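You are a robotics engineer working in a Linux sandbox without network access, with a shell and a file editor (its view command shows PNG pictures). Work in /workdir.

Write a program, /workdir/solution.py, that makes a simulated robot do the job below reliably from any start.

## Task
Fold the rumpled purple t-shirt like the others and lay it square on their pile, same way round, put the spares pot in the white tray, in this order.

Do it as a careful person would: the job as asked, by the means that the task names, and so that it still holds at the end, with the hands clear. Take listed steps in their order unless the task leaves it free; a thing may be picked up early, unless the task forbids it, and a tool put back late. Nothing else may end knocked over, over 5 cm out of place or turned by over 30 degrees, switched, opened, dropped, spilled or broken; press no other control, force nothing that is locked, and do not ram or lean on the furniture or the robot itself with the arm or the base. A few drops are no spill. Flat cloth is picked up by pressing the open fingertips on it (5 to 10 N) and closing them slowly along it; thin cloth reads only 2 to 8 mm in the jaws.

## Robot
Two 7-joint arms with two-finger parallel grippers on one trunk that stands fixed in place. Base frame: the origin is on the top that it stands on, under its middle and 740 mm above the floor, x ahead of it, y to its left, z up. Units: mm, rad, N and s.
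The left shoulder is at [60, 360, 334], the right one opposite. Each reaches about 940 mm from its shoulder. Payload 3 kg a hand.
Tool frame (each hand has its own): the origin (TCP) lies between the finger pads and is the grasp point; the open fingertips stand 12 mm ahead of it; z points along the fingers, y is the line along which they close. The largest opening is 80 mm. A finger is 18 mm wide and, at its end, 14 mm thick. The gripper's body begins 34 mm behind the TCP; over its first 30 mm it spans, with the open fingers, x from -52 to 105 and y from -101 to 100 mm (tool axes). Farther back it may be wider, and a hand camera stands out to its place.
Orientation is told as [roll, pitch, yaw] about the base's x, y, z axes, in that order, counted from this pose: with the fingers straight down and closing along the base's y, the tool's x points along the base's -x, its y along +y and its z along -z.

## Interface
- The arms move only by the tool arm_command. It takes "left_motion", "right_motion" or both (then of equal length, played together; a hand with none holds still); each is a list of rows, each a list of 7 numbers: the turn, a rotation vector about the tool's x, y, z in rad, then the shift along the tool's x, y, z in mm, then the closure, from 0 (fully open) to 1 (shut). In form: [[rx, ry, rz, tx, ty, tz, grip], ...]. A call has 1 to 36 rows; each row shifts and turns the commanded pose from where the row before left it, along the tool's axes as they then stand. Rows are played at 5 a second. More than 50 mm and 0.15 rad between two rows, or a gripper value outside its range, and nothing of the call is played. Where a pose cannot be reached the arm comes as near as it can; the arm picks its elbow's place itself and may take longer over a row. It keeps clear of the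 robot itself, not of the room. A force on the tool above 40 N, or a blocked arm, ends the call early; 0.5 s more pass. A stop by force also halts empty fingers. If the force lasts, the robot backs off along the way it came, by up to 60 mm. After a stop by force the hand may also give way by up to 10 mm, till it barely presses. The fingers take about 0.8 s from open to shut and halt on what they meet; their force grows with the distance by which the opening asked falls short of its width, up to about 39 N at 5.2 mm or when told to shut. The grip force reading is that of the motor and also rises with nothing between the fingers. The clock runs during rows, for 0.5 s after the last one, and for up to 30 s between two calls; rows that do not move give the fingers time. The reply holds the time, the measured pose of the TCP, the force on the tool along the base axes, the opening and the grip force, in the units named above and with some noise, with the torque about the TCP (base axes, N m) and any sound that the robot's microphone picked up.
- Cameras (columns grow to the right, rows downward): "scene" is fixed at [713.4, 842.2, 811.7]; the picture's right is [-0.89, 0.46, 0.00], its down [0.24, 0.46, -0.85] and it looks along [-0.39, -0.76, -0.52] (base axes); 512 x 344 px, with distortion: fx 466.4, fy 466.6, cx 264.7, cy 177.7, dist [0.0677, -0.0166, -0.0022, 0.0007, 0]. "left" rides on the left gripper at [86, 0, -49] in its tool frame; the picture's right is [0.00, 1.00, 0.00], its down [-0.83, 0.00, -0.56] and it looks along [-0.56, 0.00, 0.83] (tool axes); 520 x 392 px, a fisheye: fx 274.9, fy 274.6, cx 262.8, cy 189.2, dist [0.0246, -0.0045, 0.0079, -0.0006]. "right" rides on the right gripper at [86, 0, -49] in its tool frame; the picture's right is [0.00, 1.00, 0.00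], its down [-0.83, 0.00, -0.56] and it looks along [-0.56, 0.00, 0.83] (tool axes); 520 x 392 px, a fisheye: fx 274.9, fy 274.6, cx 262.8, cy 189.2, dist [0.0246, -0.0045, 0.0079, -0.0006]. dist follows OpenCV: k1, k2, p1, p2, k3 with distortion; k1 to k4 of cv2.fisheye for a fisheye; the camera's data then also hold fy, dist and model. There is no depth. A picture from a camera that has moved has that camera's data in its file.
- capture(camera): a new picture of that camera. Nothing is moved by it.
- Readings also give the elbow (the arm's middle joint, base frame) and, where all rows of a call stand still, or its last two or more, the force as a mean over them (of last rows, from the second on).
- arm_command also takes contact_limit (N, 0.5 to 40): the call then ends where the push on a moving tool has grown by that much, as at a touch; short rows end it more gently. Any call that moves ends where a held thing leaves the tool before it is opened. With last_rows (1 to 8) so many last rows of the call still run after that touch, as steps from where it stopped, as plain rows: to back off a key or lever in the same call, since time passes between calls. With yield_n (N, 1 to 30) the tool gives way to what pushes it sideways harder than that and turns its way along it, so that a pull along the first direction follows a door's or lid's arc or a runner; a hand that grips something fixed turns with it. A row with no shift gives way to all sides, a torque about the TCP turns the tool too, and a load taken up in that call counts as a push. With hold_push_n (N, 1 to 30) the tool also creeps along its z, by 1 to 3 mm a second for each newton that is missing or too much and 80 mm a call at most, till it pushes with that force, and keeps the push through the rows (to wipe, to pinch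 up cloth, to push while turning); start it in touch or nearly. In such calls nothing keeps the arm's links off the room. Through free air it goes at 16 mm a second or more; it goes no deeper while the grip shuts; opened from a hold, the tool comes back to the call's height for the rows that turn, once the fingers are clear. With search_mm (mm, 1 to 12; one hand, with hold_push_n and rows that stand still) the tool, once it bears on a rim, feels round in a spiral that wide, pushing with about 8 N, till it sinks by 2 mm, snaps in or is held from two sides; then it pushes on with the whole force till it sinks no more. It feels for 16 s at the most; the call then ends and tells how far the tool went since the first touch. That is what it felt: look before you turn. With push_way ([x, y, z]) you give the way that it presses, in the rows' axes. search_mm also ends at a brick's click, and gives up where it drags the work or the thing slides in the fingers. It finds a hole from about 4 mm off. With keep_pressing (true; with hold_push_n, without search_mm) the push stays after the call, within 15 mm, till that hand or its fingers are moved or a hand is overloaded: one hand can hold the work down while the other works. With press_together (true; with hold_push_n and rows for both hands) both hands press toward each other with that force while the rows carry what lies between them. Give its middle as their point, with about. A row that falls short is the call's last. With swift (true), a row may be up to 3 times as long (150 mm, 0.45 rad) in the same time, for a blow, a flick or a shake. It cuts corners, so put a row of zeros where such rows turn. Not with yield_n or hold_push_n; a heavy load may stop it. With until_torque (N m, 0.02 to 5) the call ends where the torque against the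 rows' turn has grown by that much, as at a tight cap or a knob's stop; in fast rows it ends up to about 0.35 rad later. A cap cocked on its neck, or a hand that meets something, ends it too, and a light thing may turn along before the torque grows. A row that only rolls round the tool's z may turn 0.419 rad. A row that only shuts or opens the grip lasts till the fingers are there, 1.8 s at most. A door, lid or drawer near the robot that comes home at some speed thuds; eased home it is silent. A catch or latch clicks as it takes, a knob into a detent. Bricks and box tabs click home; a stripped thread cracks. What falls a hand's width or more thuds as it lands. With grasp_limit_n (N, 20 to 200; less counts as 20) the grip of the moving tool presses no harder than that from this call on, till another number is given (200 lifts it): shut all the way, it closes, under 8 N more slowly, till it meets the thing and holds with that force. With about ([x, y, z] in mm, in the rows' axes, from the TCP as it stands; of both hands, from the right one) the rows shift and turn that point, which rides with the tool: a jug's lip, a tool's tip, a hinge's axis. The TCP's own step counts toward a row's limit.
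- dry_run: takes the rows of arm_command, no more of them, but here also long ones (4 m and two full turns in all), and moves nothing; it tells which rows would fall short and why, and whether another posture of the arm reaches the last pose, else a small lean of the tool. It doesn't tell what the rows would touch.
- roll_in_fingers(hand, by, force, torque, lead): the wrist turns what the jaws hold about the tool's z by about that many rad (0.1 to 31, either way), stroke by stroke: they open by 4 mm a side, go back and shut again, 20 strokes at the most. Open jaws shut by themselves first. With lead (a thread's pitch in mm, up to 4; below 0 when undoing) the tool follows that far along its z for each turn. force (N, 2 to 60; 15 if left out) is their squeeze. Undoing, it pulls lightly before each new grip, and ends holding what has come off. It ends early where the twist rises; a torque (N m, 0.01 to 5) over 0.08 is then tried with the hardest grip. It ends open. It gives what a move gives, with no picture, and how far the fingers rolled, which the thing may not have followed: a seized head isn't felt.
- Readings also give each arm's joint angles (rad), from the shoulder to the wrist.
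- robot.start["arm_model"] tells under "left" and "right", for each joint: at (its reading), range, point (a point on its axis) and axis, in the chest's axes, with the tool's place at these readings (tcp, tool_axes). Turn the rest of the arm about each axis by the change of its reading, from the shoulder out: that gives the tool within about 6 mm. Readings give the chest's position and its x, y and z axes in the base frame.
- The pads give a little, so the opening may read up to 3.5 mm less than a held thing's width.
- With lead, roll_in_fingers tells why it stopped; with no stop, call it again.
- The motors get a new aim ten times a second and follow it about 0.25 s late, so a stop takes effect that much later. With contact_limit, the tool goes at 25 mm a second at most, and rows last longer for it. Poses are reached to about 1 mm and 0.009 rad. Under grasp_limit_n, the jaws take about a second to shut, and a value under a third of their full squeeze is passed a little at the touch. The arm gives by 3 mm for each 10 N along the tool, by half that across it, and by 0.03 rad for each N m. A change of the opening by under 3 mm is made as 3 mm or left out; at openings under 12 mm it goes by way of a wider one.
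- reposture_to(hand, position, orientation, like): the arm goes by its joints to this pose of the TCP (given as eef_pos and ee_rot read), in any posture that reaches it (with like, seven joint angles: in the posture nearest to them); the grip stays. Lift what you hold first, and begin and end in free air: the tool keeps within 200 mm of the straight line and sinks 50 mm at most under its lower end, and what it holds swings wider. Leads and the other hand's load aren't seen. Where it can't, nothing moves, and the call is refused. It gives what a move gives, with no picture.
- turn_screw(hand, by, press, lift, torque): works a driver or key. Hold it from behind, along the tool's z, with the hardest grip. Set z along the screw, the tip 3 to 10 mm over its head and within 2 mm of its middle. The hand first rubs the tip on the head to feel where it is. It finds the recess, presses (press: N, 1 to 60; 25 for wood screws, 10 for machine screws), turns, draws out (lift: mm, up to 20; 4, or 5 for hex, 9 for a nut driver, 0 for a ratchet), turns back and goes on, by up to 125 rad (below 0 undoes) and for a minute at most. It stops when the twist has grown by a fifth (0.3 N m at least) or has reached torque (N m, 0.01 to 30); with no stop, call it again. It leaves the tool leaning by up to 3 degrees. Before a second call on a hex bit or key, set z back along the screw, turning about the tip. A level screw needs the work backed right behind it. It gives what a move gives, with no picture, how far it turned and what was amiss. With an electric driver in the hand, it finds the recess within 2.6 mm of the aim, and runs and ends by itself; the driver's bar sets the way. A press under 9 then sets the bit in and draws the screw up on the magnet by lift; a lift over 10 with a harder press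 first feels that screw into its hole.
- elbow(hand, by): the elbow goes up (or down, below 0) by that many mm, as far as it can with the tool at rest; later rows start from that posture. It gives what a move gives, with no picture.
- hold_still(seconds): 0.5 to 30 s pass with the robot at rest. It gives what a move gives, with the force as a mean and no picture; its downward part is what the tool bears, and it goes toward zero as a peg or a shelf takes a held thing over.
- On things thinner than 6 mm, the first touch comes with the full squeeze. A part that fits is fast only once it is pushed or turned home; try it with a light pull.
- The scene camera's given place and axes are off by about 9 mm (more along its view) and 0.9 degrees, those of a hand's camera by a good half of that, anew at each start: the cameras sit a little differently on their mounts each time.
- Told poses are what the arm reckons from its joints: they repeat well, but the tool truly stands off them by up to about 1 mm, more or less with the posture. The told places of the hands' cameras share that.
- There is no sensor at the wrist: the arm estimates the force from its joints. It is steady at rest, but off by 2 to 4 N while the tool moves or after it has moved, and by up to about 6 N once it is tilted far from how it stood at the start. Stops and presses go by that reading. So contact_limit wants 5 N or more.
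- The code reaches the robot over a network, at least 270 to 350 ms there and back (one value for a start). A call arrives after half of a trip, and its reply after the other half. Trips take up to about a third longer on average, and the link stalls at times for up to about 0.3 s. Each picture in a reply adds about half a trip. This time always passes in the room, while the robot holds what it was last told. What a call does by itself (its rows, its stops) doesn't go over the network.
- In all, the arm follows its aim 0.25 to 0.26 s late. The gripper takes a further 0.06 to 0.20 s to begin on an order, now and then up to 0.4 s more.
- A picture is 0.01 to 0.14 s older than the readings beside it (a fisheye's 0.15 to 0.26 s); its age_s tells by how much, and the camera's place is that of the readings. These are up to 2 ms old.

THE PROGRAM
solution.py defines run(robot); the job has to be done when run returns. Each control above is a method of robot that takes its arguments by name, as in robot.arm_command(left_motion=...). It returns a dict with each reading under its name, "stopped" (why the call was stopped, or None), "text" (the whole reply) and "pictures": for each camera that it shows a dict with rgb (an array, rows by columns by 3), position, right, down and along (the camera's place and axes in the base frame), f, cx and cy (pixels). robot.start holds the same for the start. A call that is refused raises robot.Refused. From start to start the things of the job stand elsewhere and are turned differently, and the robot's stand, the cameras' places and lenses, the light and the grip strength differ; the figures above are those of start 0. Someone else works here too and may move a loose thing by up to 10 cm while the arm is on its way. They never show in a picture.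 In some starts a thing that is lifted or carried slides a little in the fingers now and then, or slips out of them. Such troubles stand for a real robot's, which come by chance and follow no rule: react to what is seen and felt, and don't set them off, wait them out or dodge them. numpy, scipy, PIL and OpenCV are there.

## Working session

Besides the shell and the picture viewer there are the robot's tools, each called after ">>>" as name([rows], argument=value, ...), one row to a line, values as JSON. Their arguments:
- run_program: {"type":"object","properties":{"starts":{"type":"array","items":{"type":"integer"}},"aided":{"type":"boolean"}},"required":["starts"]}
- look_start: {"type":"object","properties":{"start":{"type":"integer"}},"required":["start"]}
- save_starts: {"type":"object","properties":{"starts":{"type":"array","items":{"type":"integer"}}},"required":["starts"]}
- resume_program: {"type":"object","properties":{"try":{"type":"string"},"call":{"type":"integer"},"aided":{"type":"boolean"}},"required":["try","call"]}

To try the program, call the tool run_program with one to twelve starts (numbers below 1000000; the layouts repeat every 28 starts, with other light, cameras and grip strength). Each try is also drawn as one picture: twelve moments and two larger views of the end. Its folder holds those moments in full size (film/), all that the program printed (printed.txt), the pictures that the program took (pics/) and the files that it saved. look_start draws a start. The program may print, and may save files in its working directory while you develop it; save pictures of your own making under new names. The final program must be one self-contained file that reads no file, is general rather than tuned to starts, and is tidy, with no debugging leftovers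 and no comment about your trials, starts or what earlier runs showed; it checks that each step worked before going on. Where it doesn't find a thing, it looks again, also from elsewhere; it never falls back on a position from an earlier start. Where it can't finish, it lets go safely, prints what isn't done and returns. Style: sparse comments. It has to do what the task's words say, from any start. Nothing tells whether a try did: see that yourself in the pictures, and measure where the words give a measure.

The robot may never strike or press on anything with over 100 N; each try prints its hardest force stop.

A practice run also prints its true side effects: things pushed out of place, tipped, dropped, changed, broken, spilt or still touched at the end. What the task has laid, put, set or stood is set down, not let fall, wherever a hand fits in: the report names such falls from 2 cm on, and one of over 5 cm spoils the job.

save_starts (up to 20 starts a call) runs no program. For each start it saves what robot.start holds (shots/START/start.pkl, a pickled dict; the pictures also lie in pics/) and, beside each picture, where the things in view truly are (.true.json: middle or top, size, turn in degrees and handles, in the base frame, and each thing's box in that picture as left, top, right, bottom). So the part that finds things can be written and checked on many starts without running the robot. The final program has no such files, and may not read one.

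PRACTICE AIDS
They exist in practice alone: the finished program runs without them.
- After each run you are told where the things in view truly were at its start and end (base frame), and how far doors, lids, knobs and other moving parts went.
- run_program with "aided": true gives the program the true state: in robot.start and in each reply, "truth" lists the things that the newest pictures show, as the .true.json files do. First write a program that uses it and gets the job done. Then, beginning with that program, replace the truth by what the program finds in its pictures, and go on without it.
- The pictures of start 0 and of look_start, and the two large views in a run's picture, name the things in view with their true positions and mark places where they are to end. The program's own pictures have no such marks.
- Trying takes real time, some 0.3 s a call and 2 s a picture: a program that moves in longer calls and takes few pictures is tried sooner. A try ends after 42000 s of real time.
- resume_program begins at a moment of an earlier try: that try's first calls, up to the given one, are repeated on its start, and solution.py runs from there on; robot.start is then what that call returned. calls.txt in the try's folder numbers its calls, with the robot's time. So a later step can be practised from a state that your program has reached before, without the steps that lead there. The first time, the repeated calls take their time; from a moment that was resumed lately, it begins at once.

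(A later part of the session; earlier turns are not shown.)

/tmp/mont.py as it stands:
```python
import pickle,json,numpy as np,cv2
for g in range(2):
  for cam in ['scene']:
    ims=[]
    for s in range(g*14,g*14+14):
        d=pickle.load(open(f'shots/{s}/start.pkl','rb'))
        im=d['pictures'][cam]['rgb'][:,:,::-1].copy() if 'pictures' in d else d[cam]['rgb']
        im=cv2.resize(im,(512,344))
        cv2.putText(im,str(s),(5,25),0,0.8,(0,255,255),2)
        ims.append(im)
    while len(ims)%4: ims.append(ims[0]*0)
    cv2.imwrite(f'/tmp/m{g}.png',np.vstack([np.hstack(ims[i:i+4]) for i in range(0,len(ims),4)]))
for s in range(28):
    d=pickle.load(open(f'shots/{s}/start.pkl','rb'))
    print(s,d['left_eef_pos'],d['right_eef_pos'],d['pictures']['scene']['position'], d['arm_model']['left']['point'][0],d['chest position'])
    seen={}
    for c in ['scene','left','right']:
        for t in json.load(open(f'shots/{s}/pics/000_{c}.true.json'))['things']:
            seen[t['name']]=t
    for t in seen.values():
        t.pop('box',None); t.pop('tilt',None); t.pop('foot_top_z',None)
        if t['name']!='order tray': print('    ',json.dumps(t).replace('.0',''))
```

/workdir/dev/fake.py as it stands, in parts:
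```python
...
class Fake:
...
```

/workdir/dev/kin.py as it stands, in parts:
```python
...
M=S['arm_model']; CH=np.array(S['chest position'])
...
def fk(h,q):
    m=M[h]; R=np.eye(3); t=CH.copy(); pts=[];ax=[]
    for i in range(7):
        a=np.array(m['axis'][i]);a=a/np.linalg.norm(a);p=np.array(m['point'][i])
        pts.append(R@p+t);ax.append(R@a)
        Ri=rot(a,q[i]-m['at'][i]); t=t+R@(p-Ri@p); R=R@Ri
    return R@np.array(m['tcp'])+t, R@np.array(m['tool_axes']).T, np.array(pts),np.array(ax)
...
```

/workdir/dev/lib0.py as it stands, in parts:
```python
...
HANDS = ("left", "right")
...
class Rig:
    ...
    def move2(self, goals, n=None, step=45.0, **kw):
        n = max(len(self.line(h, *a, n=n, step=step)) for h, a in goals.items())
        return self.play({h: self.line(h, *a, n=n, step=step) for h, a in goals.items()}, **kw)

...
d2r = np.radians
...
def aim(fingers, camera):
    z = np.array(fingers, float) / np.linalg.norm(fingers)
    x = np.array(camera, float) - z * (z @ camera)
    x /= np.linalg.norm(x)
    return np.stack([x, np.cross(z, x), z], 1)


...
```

```bash
cd /workdir; cat dev/e9.py; echo ------------; cat dev/e12.py; echo -----; cat dev/vz.py dev/last.sh dev/mont.py
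```

```text
def side(az, lean):
    return Rot.from_euler("z", az, degrees=True).as_matrix() @ tool(90, 0, lean)


def down(p, z=12.3):
    return [([*p, 40],), ([*p, 21], None, None, 2), ([*p, z], None, None, 3)]


def pinch(g, goals, z=12.3):
    ways = [{h: ([*p, 40],) for h, p in goals.items()}, {**{h: ([*p, 21],) for h, p in goals.items()}, "n": 2}, {**{h: ([*p, z],) for h, p in goals.items()}, "n": 3}, {**{h: (None, None, 1.0) for h in goals}, "n": 4}]
    paths = chain2(g, ways)
    g.play({h: paths[h] for h in goals})


def stage1(g, robot):
    t = [x for x in robot.start["truth"] if x["name"] == "purple t-shirt"][0]
    c, s = np.array(t["centre"][:2]), np.array(t["own_corners"][3][:2])
    a = np.arctan2(*(s - c)[::-1]) - np.arctan2(-123, 4)
    p = s + np.array([[np.cos(a), -np.sin(a)], [np.sin(a), np.cos(a)]]) @ [10, 7]
    B = c[1] < -60
    if g.cmd["right"][0][0] < 250:
        g.move("right", [400, -680, 350], tool(0, 10))
    g.play(chain2(g, [{"right": ([540, -420, 320], tool(20, 15))}, {"right": ([560, -330, 280], tool(90, 20, 30)), "left": ([*p, 120], tool(-90 + np.degrees(a)), 0.4)}]))
    pinch(g, {"left": p})
    g.play(chain2(g, [{"left": ([*p, 150],)}, {"left": ([390, 40, 660], tool(-90, 0, -30)), "right": ([520, -230, 210], side(25, 56))}]))
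    g.shot("right")
    p = np.array(g.truth["own_corners"][1]) + [0, 0, 16]
    g.move("right", p + [0, -90, 0], tool(90, 0, 90))
    g.shot("right")
    p = np.array(g.truth["own_corners"][1]) + [0, 0, 16]
    g.play({"right": chain(g, "right", [(p, None, None, 3), (None, None, 1.0, 2)])})
    D = np.linalg.norm(g.cmd["left"][0] - g.cmd["right"][0]) - 8
    ways = []
    m0 = (g.cmd["left"][0] + g.cmd["right"][0]) / 2
    yr = -140 if B else -100
    A = d2r(75)
    m1 = np.array([430, yr + D / 2 * np.sin(A), 330 + D / 2 * np.cos(A)])
    for s in np.linspace(0, 1, 5)[1:]:
        m = m0 + (m1 - m0) * s
        e = np.array([0, np.sin(A * s), np.cos(A * s)]) * D / 2
        ways.append({"left": (m + e, tool(-90, 30 * s, -30 * (1 - s))), "right": (m - e, tool(90, 30 * s, 90 * (1 - s)))})
    g.play(chain2(g, ways))
    sh = lambda h, d: g.cmd[h][0] + d
    g.play(chain2(g, [{h: (sh(h, [0, 0, -60]),) for h in HANDS}, {h: (sh(h, [-150, 0, -190]),) for h in HANDS},
                      {"right": ([220, yr, 80], tool(90, 25)), "left": ([230, yr + 220, 130], tool(-90, 30))}], step=40))
    g.play({"left": chain(g, "left", [(None, None, 0.4, 1), (sh("left", [60, 0, 100]),), g.look_pose([370, yr + 190, 420]) + (0.4,)])})
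    g.shot("left")
    q = np.array(g.truth["own_corners"][2])[:2]
    q = q + 12 * unit(np.array(g.truth["centre"])[:2] - q)
    g.move("left", [*q, 100], tool(-90))
    pinch(g, {"left": q})
    return q, B


def run(robot):
    g = Rig(robot)
    k = VAR[int(round([x for x in robot.start["truth"] if x["name"] == "purple t-shirt"][0]["centre"][0]))]
    log("variant", k)
    q, B = stage1(g, robot)
    ymax = 385
    yl = 305; yr = yl - 322
    def both(xl, zl, xr, zr, tl=30, tr=20):
        return {"left": ([xl, yl, zl], tool(-90, tl)), "right": ([xr, yr, zr], tool(90, tr))}
    xr = k["xr"]
    g.play(chain2(g, [{"left": ([*q, 120],)}, both(450, 560, 450, 453), both(560, 540, 570, 433), both(560, 227, 575, 120)]))
    g.play(chain2(g, [both(242, 227, xr, 120), both(238, 135, xr - 45, 32, 30, 15)], step=35))
    g.shot("scene")
    f = k["flap"]
    g.play(chain2(g, [both(290, 125, xr - 40 + f * 0.4, 34, 25, 15), both(345, 80, xr - 40 + f * 0.8, 30, 25, 15), both(380, 27, xr - 40 + f, 22, 15, 15)], step=25))
    look = g.look_pose([360, 165, 430])
    g.play(chain2(g, [{"left": (None, None, 0.6), "right": (None, None, 0.6), "n": 2}, {h: (g.cmd[h][0] + [10, 0, 90],) for h in HANDS},
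                      {"left": look + (0.4,), "right": ([450, -250, 250], tool(90, 10), 0.4)}]))
    o = cloth_outline(g.shot("left"), ymax)
    # haul the sleeve in
    s = farthest(o[np.abs(o[:, 0] - 452) < 1], [0, 1]) - [0, 8]
    over = -g.truth["own_corners"][3][2] + 20
    log("shoulder", s, "over", over)
    g.move("left", [*s, 90], tool(k["yaw"]))
    pinch(g, {"left": s})
    e = s - [over + 45, 0]
    g.play({"left": chain(g, "left", [([*(s - [15, 0]), 55],), ([*e, 45], tool(k["yaw"], 15)), ([*e, 30],), (None, None, 0.6, 2), ([*e, 120],), look + (0.4,)])})
    o = cloth_outline(g.shot("left"), ymax)
    T = g.truth
    tip, hem, neck = (np.array(v[:2]) for v in (T["own_corners"][3], T["own_corners"][0], T["neck"]))
    log("tip", tip, "hem", hem)
    g.play(chain2(g, [{"left": ([*(tip - [12, 6]), 90], tool(-90)), "right": ([*(hem + [-8, 12]), 90], tool(90))}]))


VAR = {279: dict(xr=262, flap=35, yaw=0), 244: dict(xr=262, flap=50, yaw=0), 270: dict(xr=290, flap=35, yaw=0), 197: dict(xr=290, flap=50, yaw=-30), 214: dict(xr=310, flap=35, yaw=-30), 305: dict(xr=275, flap=42, yaw=-30)}
------------


def far_flap(g):
    T = g.truth
    tip, hem, neck = (np.array(v) for v in (T["own_corners"][3], T["own_corners"][0], T["neck"]))
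    d = (neck - hem)[:2]
    a = np.arctan2(d[1], d[0]) - np.arctan2(140, 411)
    U = np.array([np.cos(a), np.sin(a)]); V = np.array([U[1], -U[0]])
    at = lambda u, v: neck[:2] + u * U + v * V
    f = unit([-0.6, -0.8, 0])
    Q = aim(f, [0, 0, 1])
    P = tip + [0, 0, 14]
    hp = hem[:2] + 14 * U - 8 * V
    g.play(chain2(g, [{"left": ([600, 330, 200], tool(40, 20), 0.0), "right": ([*hp, 90], tool(90))}, {"left": ([600, 380, 0], aim([-.5, -.7, -.4], [0, 0, 1]))}, {"left": (P - 110 * f, Q)}]))
    g.play({"left": chain(g, "left", [(P + 3 * f, None, None, 5), (None, None, 1.0, 1)])})
    pinch(g, {"right": hp})
    L = -P[2] - 12
    u = (np.array([475 - P[2], P[1]]) - neck[:2]) @ U - 8
    arc = lambda deg, dy: [474 + L * np.sin(d2r(deg)), P[1] + dy, -L * np.cos(d2r(deg))]
    F = aim([-.31, -.85, -.42], [0, 0, 1]); u += 7
    e = at(u, -2); r = at(-397, 66); fl = at(u, 98); fr = at(-397, 100)
    ways = [{"left": (arc(40, 0), spun(Q, 25))},
            {"left": (arc(85, 0), spun(aim([-.5, -.85, -.1], [0, 0, 1]), 65))},
            {"left": (arc(130, 3), spun(aim([-.3, -.9, -.3], [0, 0, 1]), 110)), "right": ([*(hp - 3 * V), 24],)},
            {"left": (np.array(arc(170, 14)) + [0, 0, 10], spun(F, 155)), "right": ([*(hp - 15 * V), 34],)},
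            {"left": ([*fl, 122], spun(F, 180)), "right": ([*fr, 40],)},
            {"left": ([*(fl + e) / 2, 112], spun(F, 198)), "right": ([*(fr + r) / 2, 37], tool(90, -5))},
            {"left": ([*e, 82], spun(F, 215)), "right": ([*r, 28], tool(90, -10))}]
    g.play(chain2(g, ways, step=35))
    g.shot("left")
    g.play(chain2(g, [{"left": (None, None, 0.5), "right": (None, None, 0.4), "n": 1}, {"left": (g.cmd["left"][0] - 50 * F[:, 2],), "right": (g.cmd["right"][0] + [-15, 0, 70],)},
                      {"left": ([440, 300, 220], spun(F, 170), 0.4), "right": ([400, -180, 200], tool(40, 10), 0.4)}]))
    settle(g, "left", *g.look_pose([360, 165, 430]))


def leaning(V, lean, tip=0.0):
    V3 = np.array([*V, 0.0])
    return Rot.from_rotvec(np.cross([0, 0, 1], V3) * d2r(lean)).as_matrix() @ aim([0, 0, -1], V3)


def half(g):
    o = cloth_outline(g.shot("left"), 385, 8)
    neck = np.array(g.truth["neck"][:2])
    low = o[o[:, 1] < o[:, 1].min() + 60]
    U = unit(neck - (low.max(0) + low.min(0)) / 2); V = np.array([U[1], -U[0]])
    at = lambda u, v=0: neck + u * U + v * V
    uv = np.stack([(o - neck) @ U, (o - neck) @ V], 1)
    uh = uv[np.abs(uv[:, 1]) < 10, 0].min()
    end = uv[(uv[:, 0] < uh + 50), 1]
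    vs = {"right": end.min() + 22, "left": end.max() - 22}
    log("hem u", uh, "v", vs)
    Qs = {"right": leaning(-V, 8), "left": leaning(V, 32)}
    g.move("left", [500, 130, 200], tool(-90, 20))
    g.play(chain2(g, [{"left": ([*at(uh + 6, vs["left"] + 130), 120], Qs["left"]), "right": ([*at(uh - 2, vs["right"]), 90], Qs["right"])}, {h: ([*at(uh - 2, vs[h]), 70], Qs[h], 0.55) for h in HANDS}]))
    pinch(g, {h: at(uh - 2, vs[h]) for h in HANDS}, 14.5)
    def both(u, z):
        return {h: ([*at(u, vs[h]), z],) for h in HANDS}
    g.play(chain2(g, [both(uh + 25, 55), both(uh + 90, 110), both(uh + 190, 135)]))
    g.shot("left"); g.shot("right")
    g.play(chain2(g, [both(-120, 100), both(-62, 48), {h: (None, None, 0.3) for h in HANDS} | {"n": 1}, both(-45, 120), {"right": ([330, 50, 220],), "left": ([480, 320, 200],)}, {"right": ([450, -50, 220], tool(20, 10)), "left": (None, tool(-140, 20))}]))
    settle(g, "right", [560, 20, 170], side(35, 56))
    settle(g, "left", *g.look_pose([360, 230, 400]))
    o = cloth_outline(g.shot("left"), 385, 12)
    return neck, U, V, o


def main(robot):
    g = Rig(robot)
    g.grip = {h: 0.4 for h in HANDS}
    g.shot("left")
    far_flap(g)
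    neck, U, V, o = half(g)
    yaw = np.degrees(np.arctan2(-U[0], U[1]))
    uv = np.stack([(o - neck) @ U, (o - neck) @ V], 1)
    uf = uv[np.abs(uv[:, 1]) < 40, 0].min()
    near = uv[uv[:, 0] < uf + 50]
    vm = (near[:, 1].min() + near[:, 1].max()) / 2
    log("fold u", uf, "vm", vm, "width", np.ptp(near[:, 1]))
    p = neck + (uf + 14) * U + vm * V
    g.move("left", [*p, 80], tool(yaw), 0.2)
    g.play({"left": chain(g, "left", [([*p, 45],), ([*p, 14], None, None, 6), (None, None, 1.0, 2)])})
    g.play({"left": chain(g, "left", [([*(p + 15 * U), 70],), ([*(p + 70 * U), 180], tool(yaw, 10)), ([*(p + 100 * U + [40, 0]), 310], tool(yaw, 20))])})
    g.shot("right")
    g.play({"left": chain(g, "left", [([400, 485, 320], tool(-90, 35)), ([250, 490, 300], tool(-90, 55)), ([175, 490, 275], tool(-90, 65))])})
    g.shot("right")
    g.play({"left": chain(g, "left", [([175, 490, 250],), ([215, 487, 225], tool(-90, 60)), ([290, 485, 160], tool(-90, 55)), ([345, 485, 105], tool(-90, 50)), ([372, 485, 68], tool(-90, 50))])})
    g.shot("right")
    g.play({"left": chain(g, "left", [(None, None, 0.55, 1), ([420, 485, 110],), ([440, 485, 200], tool(-70, 35)), g.look_pose([350, 485, 400])])})
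    g.shot("left"); g.shot("right")
-----
import json,cv2,numpy as np,sys,os
exec(open('/workdir/dev/cam.py').read())
def load(f):
    f=f[:-4] if f.endswith('.png') else f
    p=json.load(open(f+'.json')); p['rgb']=cv2.imread(f+'.png')[:,:,::-1].copy(); return p
def ortho(pic,z=5,x0=0,x1=560,y0=-300,y1=600,s=1.0,grid=True):
    X,Y=np.meshgrid(np.arange(x0,x1,1/s),np.arange(y0,y1,1/s),indexing='ij')
    uv=project(pic,np.stack([X,Y,X*0+z],-1)).astype(np.float32)
    im=cv2.remap(pic['rgb'][:,:,::-1].copy(),uv[...,0],uv[...,1],cv2.INTER_CUBIC)
    if grid:
        ov=im.copy()
        for x in range(int(np.ceil(x0/50))*50,x1,50):
            cv2.line(ov,(0,int((x-x0)*s)),(im.shape[1],int((x-x0)*s)),(0,255,0),1)
        for y in range(int(np.ceil(y0/50))*50,y1,50):
            cv2.line(ov,(int((y-y0)*s),0),(int((y-y0)*s),im.shape[0]),(0,255,0),1)
        im=cv2.addWeighted(im,0.8,ov,0.2,0)
        for x in range(int(np.ceil(x0/100))*100,x1,100): cv2.putText(im,str(x),(0,int((x-x0)*s)+4),0,0.4,(0,0,200),1)
        for y in range(int(np.ceil(y0/100))*100,y1,100): cv2.putText(im,str(y),(int((y-y0)*s)-12,im.shape[0]-4),0,0.4,(0,0,200),1)
    return im
def tile(ims,cols):
    H=max(i.shape[0] for i in ims);W=max(i.shape[1] for i in ims)
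    ims=[cv2.copyMakeBorder(i,0,H-i.shape[0],0,W-i.shape[1],0) for i in ims]
    while len(ims)%cols: ims.append(ims[0]*0)
    return np.vstack([np.hstack(ims[i:i+cols]) for i in range(0,len(ims),cols)])
if __name__=='__main__':
    out,cols,z,x0,x1,y0,y1,s=sys.argv[1:9]
    ims=[]
    for f in sys.argv[9:]:
        im=ortho(load(f),float(z),int(x0),int(x1),int(y0),int(y1),float(s))
        cv2.putText(im,os.path.basename(f)[:-4],(30,16),0,0.55,(0,255,255),2); ims.append(im)
    cv2.imwrite(out,tile(ims,int(cols)))
#!/bin/bash
# last.sh [cols scale] : log and pictures of the newest run
d=/workdir/runs/$(ls /workdir/runs | tail -1); echo $d
sed -e 's/ stop=None//' -e 's/el=\[[^]]*\] //' -e 's/rot=\[[^]]*\] //' $d/log.txt | grep -v "capture" | cut -c1-${W:-230}
/workdir/dev/mont.py /tmp/a.png ${1:-3} ${2:-1.0} $(ls $d/pics/*.png | grep -v /000_)
#!/usr/bin/env python3
import sys,glob,cv2,numpy as np,os
# usage: mont.py out cols scale files...
out,cols,sc=sys.argv[1],int(sys.argv[2]),float(sys.argv[3])
ims=[]
for f in sys.argv[4:]:
    im=cv2.imread(f)
    im=cv2.resize(im,None,fx=sc,fy=sc,interpolation=cv2.INTER_CUBIC if sc>1 else cv2.INTER_AREA)
    cv2.putText(im,os.path.basename(f)[:-4],(4,16),0,0.55,(0,255,255),2)
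    ims.append(im)
H=max(i.shape[0] for i in ims);W=max(i.shape[1] for i in ims)
ims=[cv2.copyMakeBorder(i,0,H-i.shape[0],0,W-i.shape[1],0) for i in ims]
while len(ims)%cols: ims.append(ims[0]*0)
cv2.imwrite(out,np.vstack([np.hstack(ims[i:i+cols]) for i in range(0,len(ims),cols)]))
```

```bash
cd /workdir; ls runs/018_start3/pics runs/018_start3; cat runs/018_start3/calls.txt | tail -50; python3 dev/vz.py /tmp/a.png 1 60 100 500 330 640 2.0 runs/018_start3/pics/067_left.png; dev/mont.py /tmp/b.png 3 1.0 $(ls runs/018_start3/pics/*.png | tail -9)
```

```text
runs/018_start3:
calls.txt
film
film.png
log.txt
pics
printed.txt
solution.py

runs/018_start3/pics:
028_left.json
028_left.png
036_left.json
036_left.png
040_left.json
040_left.png
047_left.json
047_left.png
048_right.json
048_right.png
054_left.json
054_left.png
059_right.json
059_right.png
062_right.json
062_right.png
064_right.json
064_right.png
067_left.json
067_left.png
068_right.json
068_right.png
1 4.8 s arm_command
2 13.9 s arm_command
3 18.1 s arm_command
4 18.5 s capture
5 20.7 s arm_command
6 21.1 s capture
7 24.3 s arm_command
8 28.3 s arm_command
9 32.2 s arm_command
10 36.9 s arm_command
11 37.3 s capture
12 40.9 s arm_command
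13 49.9 s arm_command
14 55.7 s arm_command
15 59.1 s arm_command
16 59.4 s capture
17 62.2 s arm_command
18 67.0 s arm_command
19 67.3 s capture
20 72.3 s arm_command
21 75.7 s arm_command
22 79.4 s arm_command
23 87.0 s arm_command
24 87.4 s capture
25 91.0 s arm_command
26 95.8 s reposture_to
27 96.1 s capture
28 99.9 s arm_command
29 104.9 s arm_command
30 108.9 s arm_command
31 111.1 s arm_command
32 111.4 s capture
33 111.9 s capture
34 117.8 s arm_command
35 122.0 s reposture_to
36 126.6 s reposture_to
37 126.9 s capture
38 129.2 s arm_command
39 137.4 s arm_command
40 140.0 s arm_command
41 140.3 s capture
42 145.1 s arm_command
43 145.4 s capture
44 148.6 s arm_command
45 148.9 s capture
46 153.7 s arm_command
47 154.0 s capture
48 154.6 s capture
```

View /tmp/a.png

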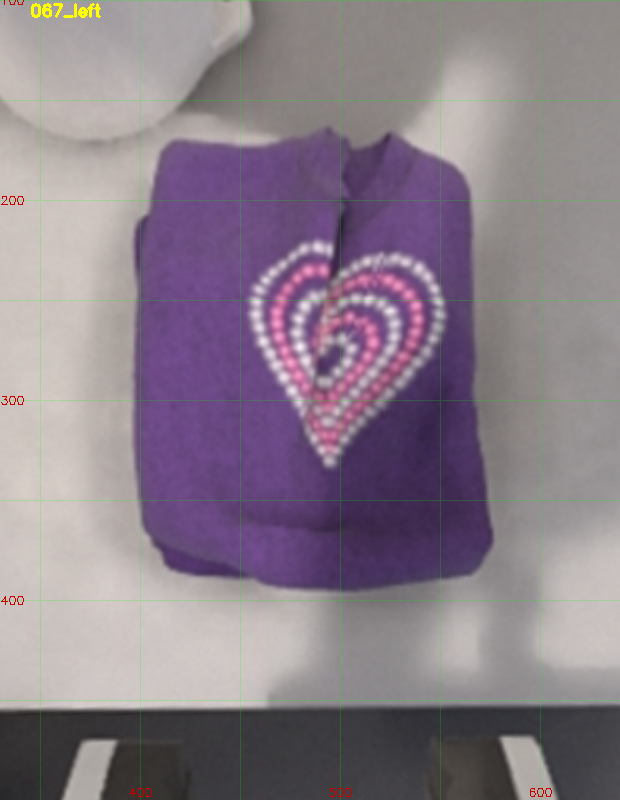

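View /tmp/b.png

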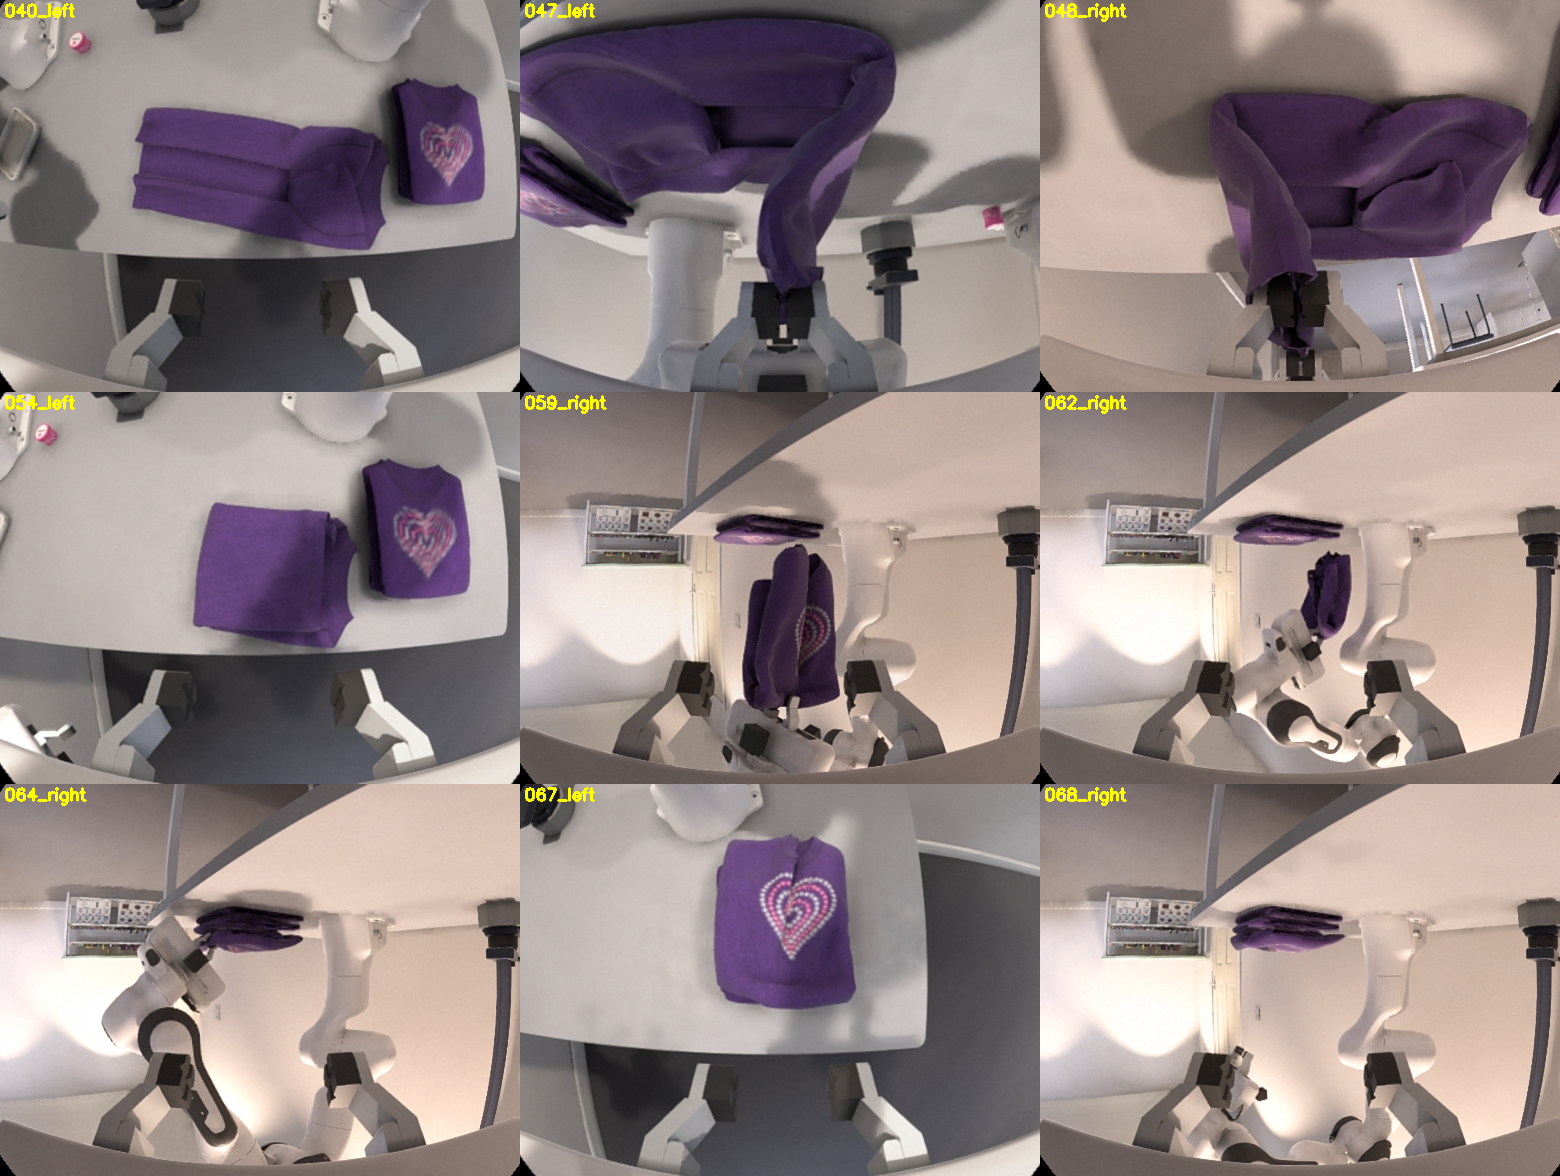

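```bash
cd /workdir; cat dev/kin.py; echo ----; cat dev/fake.py; echo ----; cat dev/fk.py; sed -e 's/ stop=None//' -e 's/rot=\[[^]]*\] //' runs/018_start3/log.txt | grep -v capture | cut -c1-220; nproc
```

```text
import pickle,numpy as np
from scipy.spatial.transform import Rotation as Rot
from scipy.optimize import least_squares
exec(open('/workdir/dev/lib0.py').read())
S=pickle.load(open('/workdir/shots/0/start.pkl','rb'))
M=S['arm_model']; CH=np.array(S['chest position'])
def rot(a,t):
    K=np.array([[0,-a[2],a[1]],[a[2],0,-a[0]],[-a[1],a[0],0]]); return np.eye(3)+np.sin(t)*K+(1-np.cos(t))*K@K
def fk(h,q):
    m=M[h]; R=np.eye(3); t=CH.copy(); pts=[];ax=[]
    for i in range(7):
        a=np.array(m['axis'][i]);a=a/np.linalg.norm(a);p=np.array(m['point'][i])
        pts.append(R@p+t);ax.append(R@a)
        Ri=rot(a,q[i]-m['at'][i]); t=t+R@(p-Ri@p); R=R@Ri
    return R@np.array(m['tcp'])+t, R@np.array(m['tool_axes']).T, np.array(pts),np.array(ax)
def ik(h,p,Q,q0=None,it=80):
    q=np.array(M[h]['at'] if q0 is None else q0,float); rg=np.array(M[h]['range'])
    for _ in range(it):
        a,R,pts,ax=fk(h,q)
        e=np.r_[(p-a)/300,Rot.from_matrix(Q@R.T).as_rotvec()]
        if np.abs(e).max()<1e-3: break
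        J=np.vstack([np.cross(ax,a-pts).T/300,ax.T])
        w=np.ones(7)
        for k in range(3):
            Jw=J*w; dq=w*(Jw.T@np.linalg.solve(Jw@Jw.T+1e-3*np.eye(6),e))
            dq*=min(1,0.2/np.abs(dq).max())
            bad=((q+dq<rg[:,0]+.02)|(q+dq>rg[:,1]-.02))&(w>0)
            if not bad.any(): break
            w[bad]=0
        q=np.clip(q+dq,rg[:,0]+.02,rg[:,1]-.02)
    a,R,pts,ax=fk(h,q)
    return q,np.linalg.norm(a-p),np.linalg.norm(Rot.from_matrix(Q@R.T).as_rotvec())
def walk(h,poses,q=None,verbose=True):
    q=np.array(M[h]['at']) if q is None else q
    for p,Q in poses:
        a,R,_,_=fk(h,q); w=Rot.from_matrix(R.T@Q).as_rotvec(); p=np.array(p,float); worst=0
        for s in np.linspace(0,1,16)[1:]:
            q,e,er=ik(h,a+(p-a)*s,R@Rot.from_rotvec(w*s).as_matrix(),q,20); worst=max(worst,e,er*100)
        pts=fk(h,q)[2]
        if verbose: print(h,p.round(),Q[:,2].round(1),'err %.0f worst %.0f'%(e,worst),q.round(2),'upper',pts[2].round(),'wrist',pts[5].round())
    return q
----
"""Kinematic stand-in for the robot: replays a program's motions and prints clearances."""
import pickle,json,sys,numpy as np
import kin
from kin import fk,ik,Rot,euler,orient
def spheres(h,q):
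    p,R,pts,ax=fk(h,q); S,U,E,W,J=pts[1],pts[2],pts[3],pts[5],pts[6]
    a5=ax[4]*np.sign(ax[4]@(W-E)); F=W-384*a5
    o={'U':(U,62),'Um':((S+U)/2,62),'E':(E,68),'F':(F,60),'Fm':((F+W)/2,55),'W':(W,62),'W2':(W-90*a5,65),'J':(J,52),'J2':(J-R[:,2]*50,48),'fl':(p-R[:,2]*130,46)}
    for k,y in enumerate((-75,-35,0,35,75)): o['h%d'%k]=(p+R@[0,y,-60],27)
    o['box']=(p+R@[-36,0,-55],18); o['cam']=(p+R@[88,0,-50],18)
    return o
class Fake:
    class Refused(Exception): pass
    def __init__(s,n,typeB=None):
        s.start=pickle.load(open(f'/workdir/shots/{n}/start.pkl','rb'))
        s.start['truth']=json.load(open(f'/workdir/shots/{n}/pics/000_scene.true.json'))['things']
        s.B=s.start['truth'][0]['centre'][1]<-60
        s.q={h:np.array(s.start[h+'_joint angles']) for h in ('left','right')}
        s.cmd={h:(np.array(s.start[h+'_eef_pos']),orient(*s.start[h+'_ee_rot'])) for h in s.q}
        s.g={h:0 for h in s.q}; s.t=0; s.n=0
    def margins(s):
        m={}; sp={h:spheres(h,s.q[h]) for h in s.q}; py=185 if s.B else 485
        def put(k,v):
            m[k]=min(m.get(k,1e9),v)
        for h,o in sp.items():
            by=360 if h=='left' else -360
            for k,(c,r) in o.items():
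                put(h[0]+':back',c[0]-r+200); put(h[0]+':side',c[1]-r+(845 if s.B else 545))
                put(h[0]+':table:'+k,np.hypot(max(0,c[0]-468),max(0,c[2]))-r)
                put(h[0]+':pile:'+k,np.linalg.norm(np.maximum(0,[abs(c[0]-273)-118,abs(c[1]-py)-98,c[2]-42]))-r)
                put(h[0]+':post:'+k,np.hypot(c[0],c[1])-r-(62 if c[2]<160 else 25))
                if k not in('U','Um','E','F','Fm','W2'): put(h[0]+':own:'+k,np.linalg.norm([c[0]-60,c[1]-by,max(0,c[2]-400)])-r-75)
                if h=='left':
                    for k2,(c2,r2) in sp['right'].items(): put('arms:'+k+'-'+k2,np.linalg.norm(c-c2)-r-r2)
            rg=np.array(kin.M[h]['range'])
            for j in range(7): put(h[0]+':j%d'%(j+1),min(s.q[h][j]-rg[j,0],rg[j,1]-s.q[h][j])*200)
        return m
    def reply(s):
        r={'clock':round(s.t,1),'stopped':None,'text':'','pictures':{}}
        for h in s.q:
            p,R,pts,_=fk(h,s.q[h]); r.update({h+'_eef_pos':p.round(1).tolist(),h+'_ee_rot':euler(R).tolist(),h+'_force':[0,0,0],h+'_width':max(3,80*(1-s.g[h])),h+'_joint angles':s.q[h].tolist(),h+'_elbow':pts[3].tolist()})
        return r
    def arm_command(s,left_motion=None,right_motion=None,**kw):
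        mo={h:m for h,m in(('left',left_motion),('right',right_motion)) if m}; n=len(list(mo.values())[0]); worst={}; s.n+=1
        for i in range(n):
            for h,m in mo.items():
                p,R=s.cmd[h]; r=np.array(m[i]); s.cmd[h]=p+R@r[3:6],R@Rot.from_rotvec(r[:3]).as_matrix(); s.g[h]=r[6]
                lim=3 if kw.get('swift') else 1
                assert np.linalg.norm(r[3:6])<=50*lim and np.linalg.norm(r[:3])<=.15*lim,(h,i,r)
                s.q[h],e,er=ik(h,*s.cmd[h],s.q[h],15); worst[h[0]+':reach']=min(worst.get(h[0]+':reach',99),99 if e<3 and er<.02 else -max(e,er*100))
            for k,v in s.margins().items(): worst[k]=min(worst.get(k,1e9),v)
        s.t+=n*.2+.8
        grp={}
        for k,v in worst.items():
            kk=':'.join(k.split(':')[:(1 if k.startswith('arms') else 2)])
            if v<(12 if 'table' in k or 'pile' in k else 35) and v<grp.get(kk,(0,1e9))[1]: grp[kk]=(k,v)
        print(s.n,'t=%.0f'%s.t,' '.join('%s %s'%(h[0],s.cmd[h][0].round().astype(int).tolist()) for h in mo),' '.join('%s=%.0f'%x for x in grp.values()))
        return s.reply()
    def hold_still(s,seconds): s.t+=seconds; return s.reply()
    def capture(s,camera):
        s.n+=1; s.t+=.4; t=dict(s.start['truth'][0]); t.update(s.script.pop(0) if s.script else {})
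        return {'pictures':{camera:s.start['pictures'][camera]},'truth':[t]}
    script=[]
----
import sys,os,runpy,warnings; warnings.simplefilter('ignore')
from fake import *
os.chdir('/tmp')
for n in map(int,sys.argv[2:]):
    f=Fake(n); f.script=eval(sys.argv[1]); print('start',n); runpy.run_path('/workdir/solution.py')['run'](f)
       [[425.0, -66.0, 12.0], [260.0, -38.0, 16.0], [388.0, 293.0, 13.0], [479.0, 241.0, -120.0]] neck [364.0, 363.0, 2.0] open 0.64 top 33.0
  left n=19 t=72.3 real=3.7 pos=[546.9, 328.4, -106.1] F=[1.9, -2.4, 1.3] w=80.2 q=[-0.3, 1.6, 0.1, 0.9, 0.7, 2.0, 0.4] el=[359.0, 450.0, 238.0] off=2.0
  right n=19 t=72.3 real=3.7 pos=[421.1, -51.3, 89.7] F=[-0.3, 0.2, 0.6] w=47.5 q=[0.4, 0.3, 0.3, 2.5, -0.2, 0.4, -0.7] el=[203.0, -280.0, 617.0] off=1.5
  left n=6 t=75.7 real=10.2 pos=[479.0, 238.1, -106.2] F=[2.6, -0.7, -0.4] w=2.7 q=[-0.2, 1.4, 0.1, 1.4, 0.7, 1.7, 0.3] el=[380.0, 423.0, 315.0] off=1.9
  right n=9 t=79.4 real=28.9 pos=[421.9, -50.5, 14.8] F=[-0.2, 0.0, 7.8] w=2.7 q=[0.4, 0.5, 0.2, 2.4, -0.4, 0.2, -0.6] el=[252.0, -250.0, 574.0] off=3.3
  left n=34 t=87.0 real=72.1 pos=[348.4, 283.4, 81.1] F=[2.3, -0.9, -0.7] w=2.7 q=[-1.0, 0.4, 0.7, 2.7, 0.7, 1.0, -3.4] el=[208.0, 488.0, 596.0] off=1.8
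  right n=34 t=87.0 real=72.1 pos=[357.2, -39.3, 27.0] F=[0.3, -1.1, -0.3] w=2.7 q=[1.0, 0.4, -0.2, 2.6, -0.7, 0.1, -0.1] el=[188.0, -207.0, 593.0] off=2.4
       [[357.0, -53.0, 26.0], [276.0, -45.0, 18.0], [388.0, 292.0, 13.0], [342.0, 286.0, 92.0]] neck [364.0, 363.0, 2.0] open 0.5 top 92.0
  left n=11 t=91.0 real=16.6 pos=[440.6, 299.4, 219.5] F=[2.1, -0.2, -1.2] w=46.4 q=[-0.9, 0.1, 0.7, 2.4, 0.8, 1.5, -2.4] el=[164.0, 413.0, 639.0] off=1.0
  right n=11 t=91.0 real=16.6 pos=[400.9, -179.6, 199.9] F=[-0.7, -0.6, -1.3] w=48.3 q=[0.6, -0.2, -0.1, 2.6, 0.1, 0.8, -0.3] el=[83.0, -359.0, 660.0] off=1.0
  settle left t=95.8 real=3.0 pos=[403.5, 164.7, 341.5] q=[0.7, -0.1, -0.3, 2.2, 0.2, 1.7, 0.4]
       [[332.0, -45.0, 17.0], [275.0, -45.0, 18.0], [389.0, 292.0, 11.0], [319.0, 294.0, 23.0]] neck [364.0, 363.0, 2.0] open 0.51 top 33.0
hem u -403.7589452681197 v {'right': np.float64(-66.20149674081293), 'left': np.float64(58.96964691815673)}
  left n=13 t=99.9 real=2.3 pos=[499.9, 129.8, 200.2] F=[1.0, 0.3, 0.0] w=46.4 q=[0.7, 0.2, -0.3, 2.1, 0.2, 1.1, -1.3] el=[182.0, 285.0, 628.0] off=0.3
  left n=18 t=104.9 real=3.1 pos=[369.3, -46.9, 69.9] F=[0.8, 0.1, -0.9] w=35.3 q=[0.7, 0.6, 0.1, 2.0, 0.3, 1.1, -2.7] el=[234.0, 201.0, 560.0] off=0.2
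  right n=18 t=104.9 real=3.1 pos=[247.1, -30.2, 68.8] F=[-2.5, -1.6, -1.1] w=35.3 q=[0.7, 0.2, 0.2, 2.7, -0.8, 0.2, 1.9] el=[145.0, -258.0, 632.0] off=2.4
  left n=8 t=108.9 real=30.3 pos=[371.0, -47.8, 18.7] F=[-0.8, 2.1, 12.2] w=2.7 q=[0.7, 0.7, 0.1, 2.0, 0.3, 1.0, -2.7] el=[253.0, 186.0, 531.0] off=4.7
  right n=8 t=108.9 real=30.3 pos=[247.6, -28.4, 16.7] F=[-0.7, 0.8, 10.6] w=3.4 q=[1.2, 0.4, -0.2, 2.7, -0.9, 0.1, 2.0] el=[150.0, -191.0, 599.0] off=4.0
  left n=7 t=111.1 real=18.0 pos=[394.1, 143.9, 134.6] F=[0.1, -0.4, -0.5] w=2.7 q=[0.5, 0.2, -0.0, 2.4, 0.2, 1.1, -2.9] el=[184.0, 293.0, 629.0] off=0.7
  right n=7 t=111.1 real=18.0 pos=[272.3, 160.6, 133.2] F=[-0.6, -1.7, -1.7] w=3.4 q=[1.1, 0.3, 0.1, 2.2, -0.3, 0.6, 1.6] el=[138.0, -195.0, 605.0] off=2.8
       [[357.0, 152.0, 133.0], [299.0, 151.0, 144.0], [387.0, 285.0, 12.0], [317.0, 286.0, 22.0]] neck [361.0, 357.0, 2.0] open 0.34 top 144.0
       [[357.0, 152.0, 133.0], [299.0, 151.0, 144.0], [387.0, 285.0, 12.0], [317.0, 286.0, 22.0]] neck [361.0, 357.0, 2.0] open 0.34 top 144.0
  left n=22 t=117.8 real=30.9 pos=[480.7, 319.2, 200.3] F=[0.6, -1.2, -1.1] w=55.9 q=[0.3, 0.0, -0.2, 2.4, 0.0, 1.1, -2.4] el=[147.0, 351.0, 649.0] off=1.1
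  right n=22 t=117.8 real=30.9 pos=[451.4, -49.9, 219.6] F=[0.4, -0.8, -1.0] w=55.9 q=[0.7, 0.1, -0.1, 2.3, 0.1, 0.9, 0.2] el=[145.0, -295.0, 643.0] off=1.5
  settle right t=122.0 real=2.9 pos=[559.9, 19.7, 169.3] q=[-0.2, 0.7, 0.7, 1.8, 0.6, 1.1, -2.2]
  settle left t=126.6 real=2.9 pos=[403.6, 229.8, 310.9] q=[0.5, -0.2, -0.3, 2.3, 0.1, 1.6, 0.3]
       [[379.0, 319.0, 21.0], [327.0, 336.0, 19.0], [387.0, 287.0, 11.0], [316.0, 295.0, 14.0]] neck [363.0, 360.0, 2.0] open 0.29 top 49.0
fold u -227.26442570139426 vm 2.0812516111726396 width 182.34187621477685
  left n=6 t=129.2 real=1.5 pos=[338.3, 151.6, 80.1] F=[-0.3, -1.8, -0.1] w=63.8 q=[0.7, 0.1, -0.0, 2.9, -0.0, 0.2, 0.5] el=[139.0, 301.0, 645.0] off=0.4
  left n=9 t=137.4 real=87.5 pos=[338.5, 150.6, 16.7] F=[-0.2, -1.2, 9.9] w=7.2 q=[0.7, 0.3, -0.0, 2.8, 0.0, -0.0, 0.5] el=[201.0, 251.0, 608.0] off=2.8
  left n=9 t=140.0 real=31.2 pos=[390.5, 251.5, 309.6] F=[0.7, -0.5, -1.3] w=6.8 q=[0.5, -0.4, -0.2, 2.5, 0.0, 1.4, 0.2] el=[29.0, 395.0, 657.0] off=1.3
       [[405.0, 264.0, 128.0], [351.0, 305.0, 155.0], [397.0, 248.0, 172.0], [336.0, 281.0, 164.0]] neck [373.0, 285.0, 98.0] open 0.1 top 330.0
  left n=18 t=145.1 real=46.2 pos=[174.3, 490.2, 274.1] F=[1.9, -1.3, -1.3] w=6.5 q=[0.3, -0.5, -0.7, 2.7, -0.5, 2.0, -1.6] el=[-11.0, 444.0, 642.0] off=1.2
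       [[159.0, 443.0, 92.0], [181.0, 500.0, 108.0], [132.0, 461.0, 144.0], [162.0, 520.0, 114.0]] neck [152.0, 468.0, 68.0] open 0.11 top 283.0
  left n=10 t=148.6 real=35.4 pos=[371.7, 485.6, 66.6] F=[0.0, 1.3, -0.2] w=6.5 q=[0.4, 0.5, -0.6, 2.3, 0.1, 1.2, -1.9] el=[279.0, 319.0, 573.0] off=1.6
       [[208.0, 434.0, 54.0], [230.0, 507.0, 46.0], [241.0, 449.0, 69.0], [222.0, 517.0, 45.0]] neck [161.0, 479.0, 46.0] open 0.25 top 83.0
  left n=17 t=153.7 real=32.5 pos=[393.5, 485.5, 311.3] F=[0.5, -0.1, 0.8] w=36.5 q=[0.5, -0.3, -0.8, 2.3, -0.3, 1.6, -0.1] el=[67.0, 422.0, 655.0] off=0.6
       [[206.0, 431.0, 51.0], [229.0, 508.0, 45.0], [241.0, 447.0, 68.0], [220.0, 517.0, 45.0]] neck [160.0, 479.0, 42.0] open 0.27 top 85.0
       [[206.0, 431.0, 51.0], [229.0, 508.0, 45.0], [241.0, 447.0, 68.0], [220.0, 517.0, 45.0]] neck [160.0, 479.0, 42.0] open 0.27 top 85.0
2
```

```bash
cd /workdir/dev; cat > /tmp/t1.py <<'E'
import sys; sys.path.insert(0,'/workdir/dev')
from fake import *
import kin,os
os.chdir('/tmp')
exec(open('/workdir/dev/lib0.py').read()); exec(open('/workdir/dev/vis.py').read())
print(np.round(kin.M['left']['range'],2).tolist()); print(np.round(kin.M['right']['range'],2).tolist())
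def leaning(V, lean, pitch=0.0):
    V3 = np.array([*V, 0.0])
    return Rot.from_rotvec(np.cross([0, 0, 1], V3) * d2r(lean)).as_matrix() @ aim([0, 0, -1], V3)
def pair(c, yaw, half, z, leanL, leanR, pitch):
    """c centre; yaw = direction of U (towards the collar on the table)"""
    U=np.array([np.cos(d2r(yaw)),np.sin(d2r(yaw))]); V=np.array([U[1],-U[0]])
    P=Rot.from_rotvec(np.cross([0,0,1],[*U,0])*d2r(pitch)).as_matrix()
    return {"left":([*(c-half*V),z],P@leaning(-V,leanL)),"right":([*(c+half*V),z],P@leaning(V,leanR))}
for B in (0,1):
  f=Fake(4 if B else 3); g=Rig(f); dy=-300*B
  f.q={'left':np.array([0.5,-0.2,-0.0,2.3,0.1,1.6,0.3]),'right':np.array([0.7,0.1,0,2.3,0.1,0.9,-1.0])}
  for h in HANDS: g.cmd[h]=f.cmd[h]=kin.fk(h,f.q[h])[:2]
  A=lambda x,y:np.array([x,y+dy],float)
  lr=32
  for w in [pair(A(338,150),81,70,120,8,lr,0),pair(A(338,150),81,70,14,8,lr,0),pair(A(370,220),81,70,200,8,lr,10),pair(A(420,300),60,70,310,8,lr,20),pair(A(400,400),30,70,320,8,lr,30),
     pair(A(330,485),0,70,320,8,lr,45),pair(A(250,485),0,70,300,8,lr,55),pair(A(175,485),0,70,275,8,lr,60),pair(A(215,485),0,70,225,8,lr,55),pair(A(290,485),0,70,160,8,35,45),pair(A(345,485),0,70,105,8,38,35),pair(A(372,485),0,70,68,8,38,30)]:
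    g.move2(w); print('     ',{h:f.q[h].round(1).tolist() for h in HANDS})
E
python3 /tmp/t1.py
```

```text
[[-2.86, 2.86], [-1.73, 1.73], [-2.86, 2.86], [0.1, 3.04], [-2.86, 2.86], [-0.58, 3.12], [-3.65, 2.08]]
[[-2.86, 2.86], [-1.73, 1.73], [-2.86, 2.86], [0.1, 3.04], [-2.86, 2.86], [-0.58, 3.12], [-3.65, 2.08]]
1 t=3 l [269, 161, 120] r [407, 139, 120] l:back=-26 l:j4=5
      {'left': [-0.2, -0.8, 1.5, 3.0, 1.4, 0.7, -0.2], 'right': [0.6, 0.6, 0.3, 1.7, 0.3, 1.1, -2.3]}
2 t=4 l [269, 161, 14] r [407, 139, 14] l:back=11 l:post:F=1 l:j4=15
      {'left': [-0.8, -0.8, 2.1, 2.8, 1.9, 0.6, -0.6], 'right': [0.6, 0.9, 0.3, 1.7, 0.3, 1.0, -2.4]}
3 t=6 l [301, 231, 200] r [439, 209, 200] l:reach=-20 l:back=-69 l:post:F=11 l:j2=9 l:j4=7
      {'left': [-0.6, -1.7, 1.2, 3.0, 1.5, 1.7, -0.6], 'right': [0.7, 0.9, 0.2, 1.1, 0.2, 1.6, -2.1]}
4 t=8 l [342, 342, 305] r [481, 265, 310] l:reach=-6 r:reach=-42 l:back=-17 l:post:F=-70 l:j2=9 l:j4=7
      {'left': [-1.3, -1.3, 0.8, 2.8, 1.0, 1.9, -1.5], 'right': [0.7, 1.2, 0.5, 0.3, 0.1, 2.0, -1.5]}
5 t=10 l [365, 461, 320] r [458, 371, 336] r:reach=-74 l:post:U=-13
      {'left': [-1.6, -0.8, 1.0, 2.4, 0.6, 1.8, -2.0], 'right': [0.7, 1.2, 0.7, 0.5, 0.1, 1.7, -0.9]}
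6 t=11 l [330, 555, 320] r [365, 473, 352] r:reach=-71
      {'left': [-1.8, -0.5, 1.2, 2.3, 0.0, 1.7, -2.3], 'right': [0.9, 1.3, 0.9, 0.3, 0.0, 1.4, -0.2]}
7 t=13 l [250, 555, 300] r [268, 456, 321] r:reach=-27 r:j4=5
      {'left': [-1.8, -0.6, 1.2, 2.5, -0.1, 1.7, -2.4], 'right': [1.1, 1.4, 1.0, 0.1, 0.1, 1.4, -0.2]}
8 t=14 l [175, 555, 275] r [175, 415, 275] r:reach=-55 arms:box-box=22 r:j4=5
      {'left': [-1.7, -0.7, 1.1, 2.7, -0.1, 1.6, -2.4], 'right': [1.2, 1.5, 0.5, 0.1, 0.6, 1.4, -0.2]}
9 t=15 l [215, 555, 225] r [190, 365, 221] r:reach=-103 arms:box-box=24 r:j4=5
      {'left': [-1.8, -0.5, 1.3, 2.6, -0.1, 1.5, -2.3], 'right': [1.2, 1.5, -0.5, 0.1, 1.5, 1.4, -0.3]}
10 t=17 l [290, 555, 160] r [243, 316, 161] r:reach=-145 arms:box-box=35 r:j2=24 r:j4=5
      {'left': [-2.3, -0.3, 1.7, 2.5, -0.0, 1.3, -2.1], 'right': [1.1, 1.6, -0.6, 0.1, 1.5, 1.3, -0.5]}
11 t=18 l [345, 555, 105] r [276, 285, 119] r:reach=-176 r:j2=24 r:j4=5
      {'left': [-2.5, -0.4, 2.1, 2.5, 0.2, 1.1, -2.2], 'right': [1.1, 1.6, -0.2, 0.1, 1.0, 1.2, -0.5]}
12 t=19 l [372, 555, 68] r [289, 270, 59] r:reach=-193 r:j2=24 r:j4=5
      {'left': [-2.7, -0.5, 2.2, 2.4, 0.4, 1.0, -2.3], 'right': [1.1, 1.6, -0.2, 0.1, 1.0, 1.2, -0.6]}
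1 t=3 l [269, -139, 120] r [407, -161, 120] 
      {'left': [0.9, 0.3, 0.3, 2.3, -0.4, 0.5, 1.4], 'right': [0.4, 0.2, -0.0, 2.4, 0.3, 1.1, -2.8]}
2 t=4 l [269, -139, 14] r [407, -161, 14] 
      {'left': [1.0, 0.6, 0.1, 2.2, -0.6, 0.3, 1.5], 'right': [0.4, 0.5, -0.0, 2.3, 0.4, 0.8, -2.9]}
3 t=6 l [301, -69, 200] r [439, -91, 200] 
      {'left': [0.6, -0.0, 0.5, 2.6, 0.0, 0.4, 0.9], 'right': [0.6, 0.2, -0.0, 2.1, 0.2, 1.4, -2.5]}
4 t=8 l [359, 35, 310] r [481, -35, 310] 
      {'left': [0.6, -0.4, 0.1, 2.6, 0.5, 0.8, -0.1], 'right': [0.6, 0.3, -0.1, 1.7, 0.3, 1.7, -2.1]}
5 t=10 l [365, 161, 320] r [435, 39, 320] 
      {'left': [0.6, -0.4, -0.3, 2.6, 0.4, 1.3, -0.8], 'right': [0.6, 0.3, -0.0, 1.8, 0.6, 1.6, -1.5]}
6 t=11 l [330, 255, 320] r [330, 115, 320] 
      {'left': [0.6, -0.3, -0.4, 2.4, 0.2, 1.7, -1.3], 'right': [0.8, 0.1, 0.0, 2.1, 1.0, 1.2, -1.0]}
7 t=13 l [250, 255, 300] r [250, 115, 300] 
      {'left': [0.6, -0.4, -0.4, 2.6, 0.2, 1.8, -1.2], 'right': [0.8, 0.0, 0.1, 2.3, 1.2, 1.3, -1.0]}
8 t=14 l [175, 255, 275] r [175, 115, 275] 
      {'left': [0.6, -0.6, -0.4, 2.8, 0.3, 1.8, -1.2], 'right': [0.9, -0.0, 0.1, 2.4, 1.3, 1.2, -1.1]}
9 t=15 l [215, 255, 225] r [215, 115, 225] 
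      {'left': [0.6, -0.4, -0.4, 2.8, 0.2, 1.6, -1.3], 'right': [0.8, 0.1, 0.1, 2.4, 1.3, 1.1, -1.2]}
10 t=16 l [290, 255, 160] r [290, 115, 160] 
      {'left': [0.7, -0.1, -0.4, 2.7, 0.3, 1.3, -1.5], 'right': [0.8, 0.3, 0.1, 2.3, 1.3, 1.0, -1.4]}
11 t=18 l [345, 255, 105] r [345, 115, 105] 
      {'left': [0.7, 0.1, -0.4, 2.6, 0.4, 1.0, -1.6], 'right': [0.8, 0.4, 0.1, 2.2, 1.3, 0.9, -1.6]}
12 t=19 l [372, 255, 68] r [372, 115, 68] 
      {'left': [0.7, 0.2, -0.4, 2.6, 0.5, 0.9, -1.7], 'right': [0.8, 0.5, 0.1, 2.1, 1.4, 0.8, -1.7]}
```

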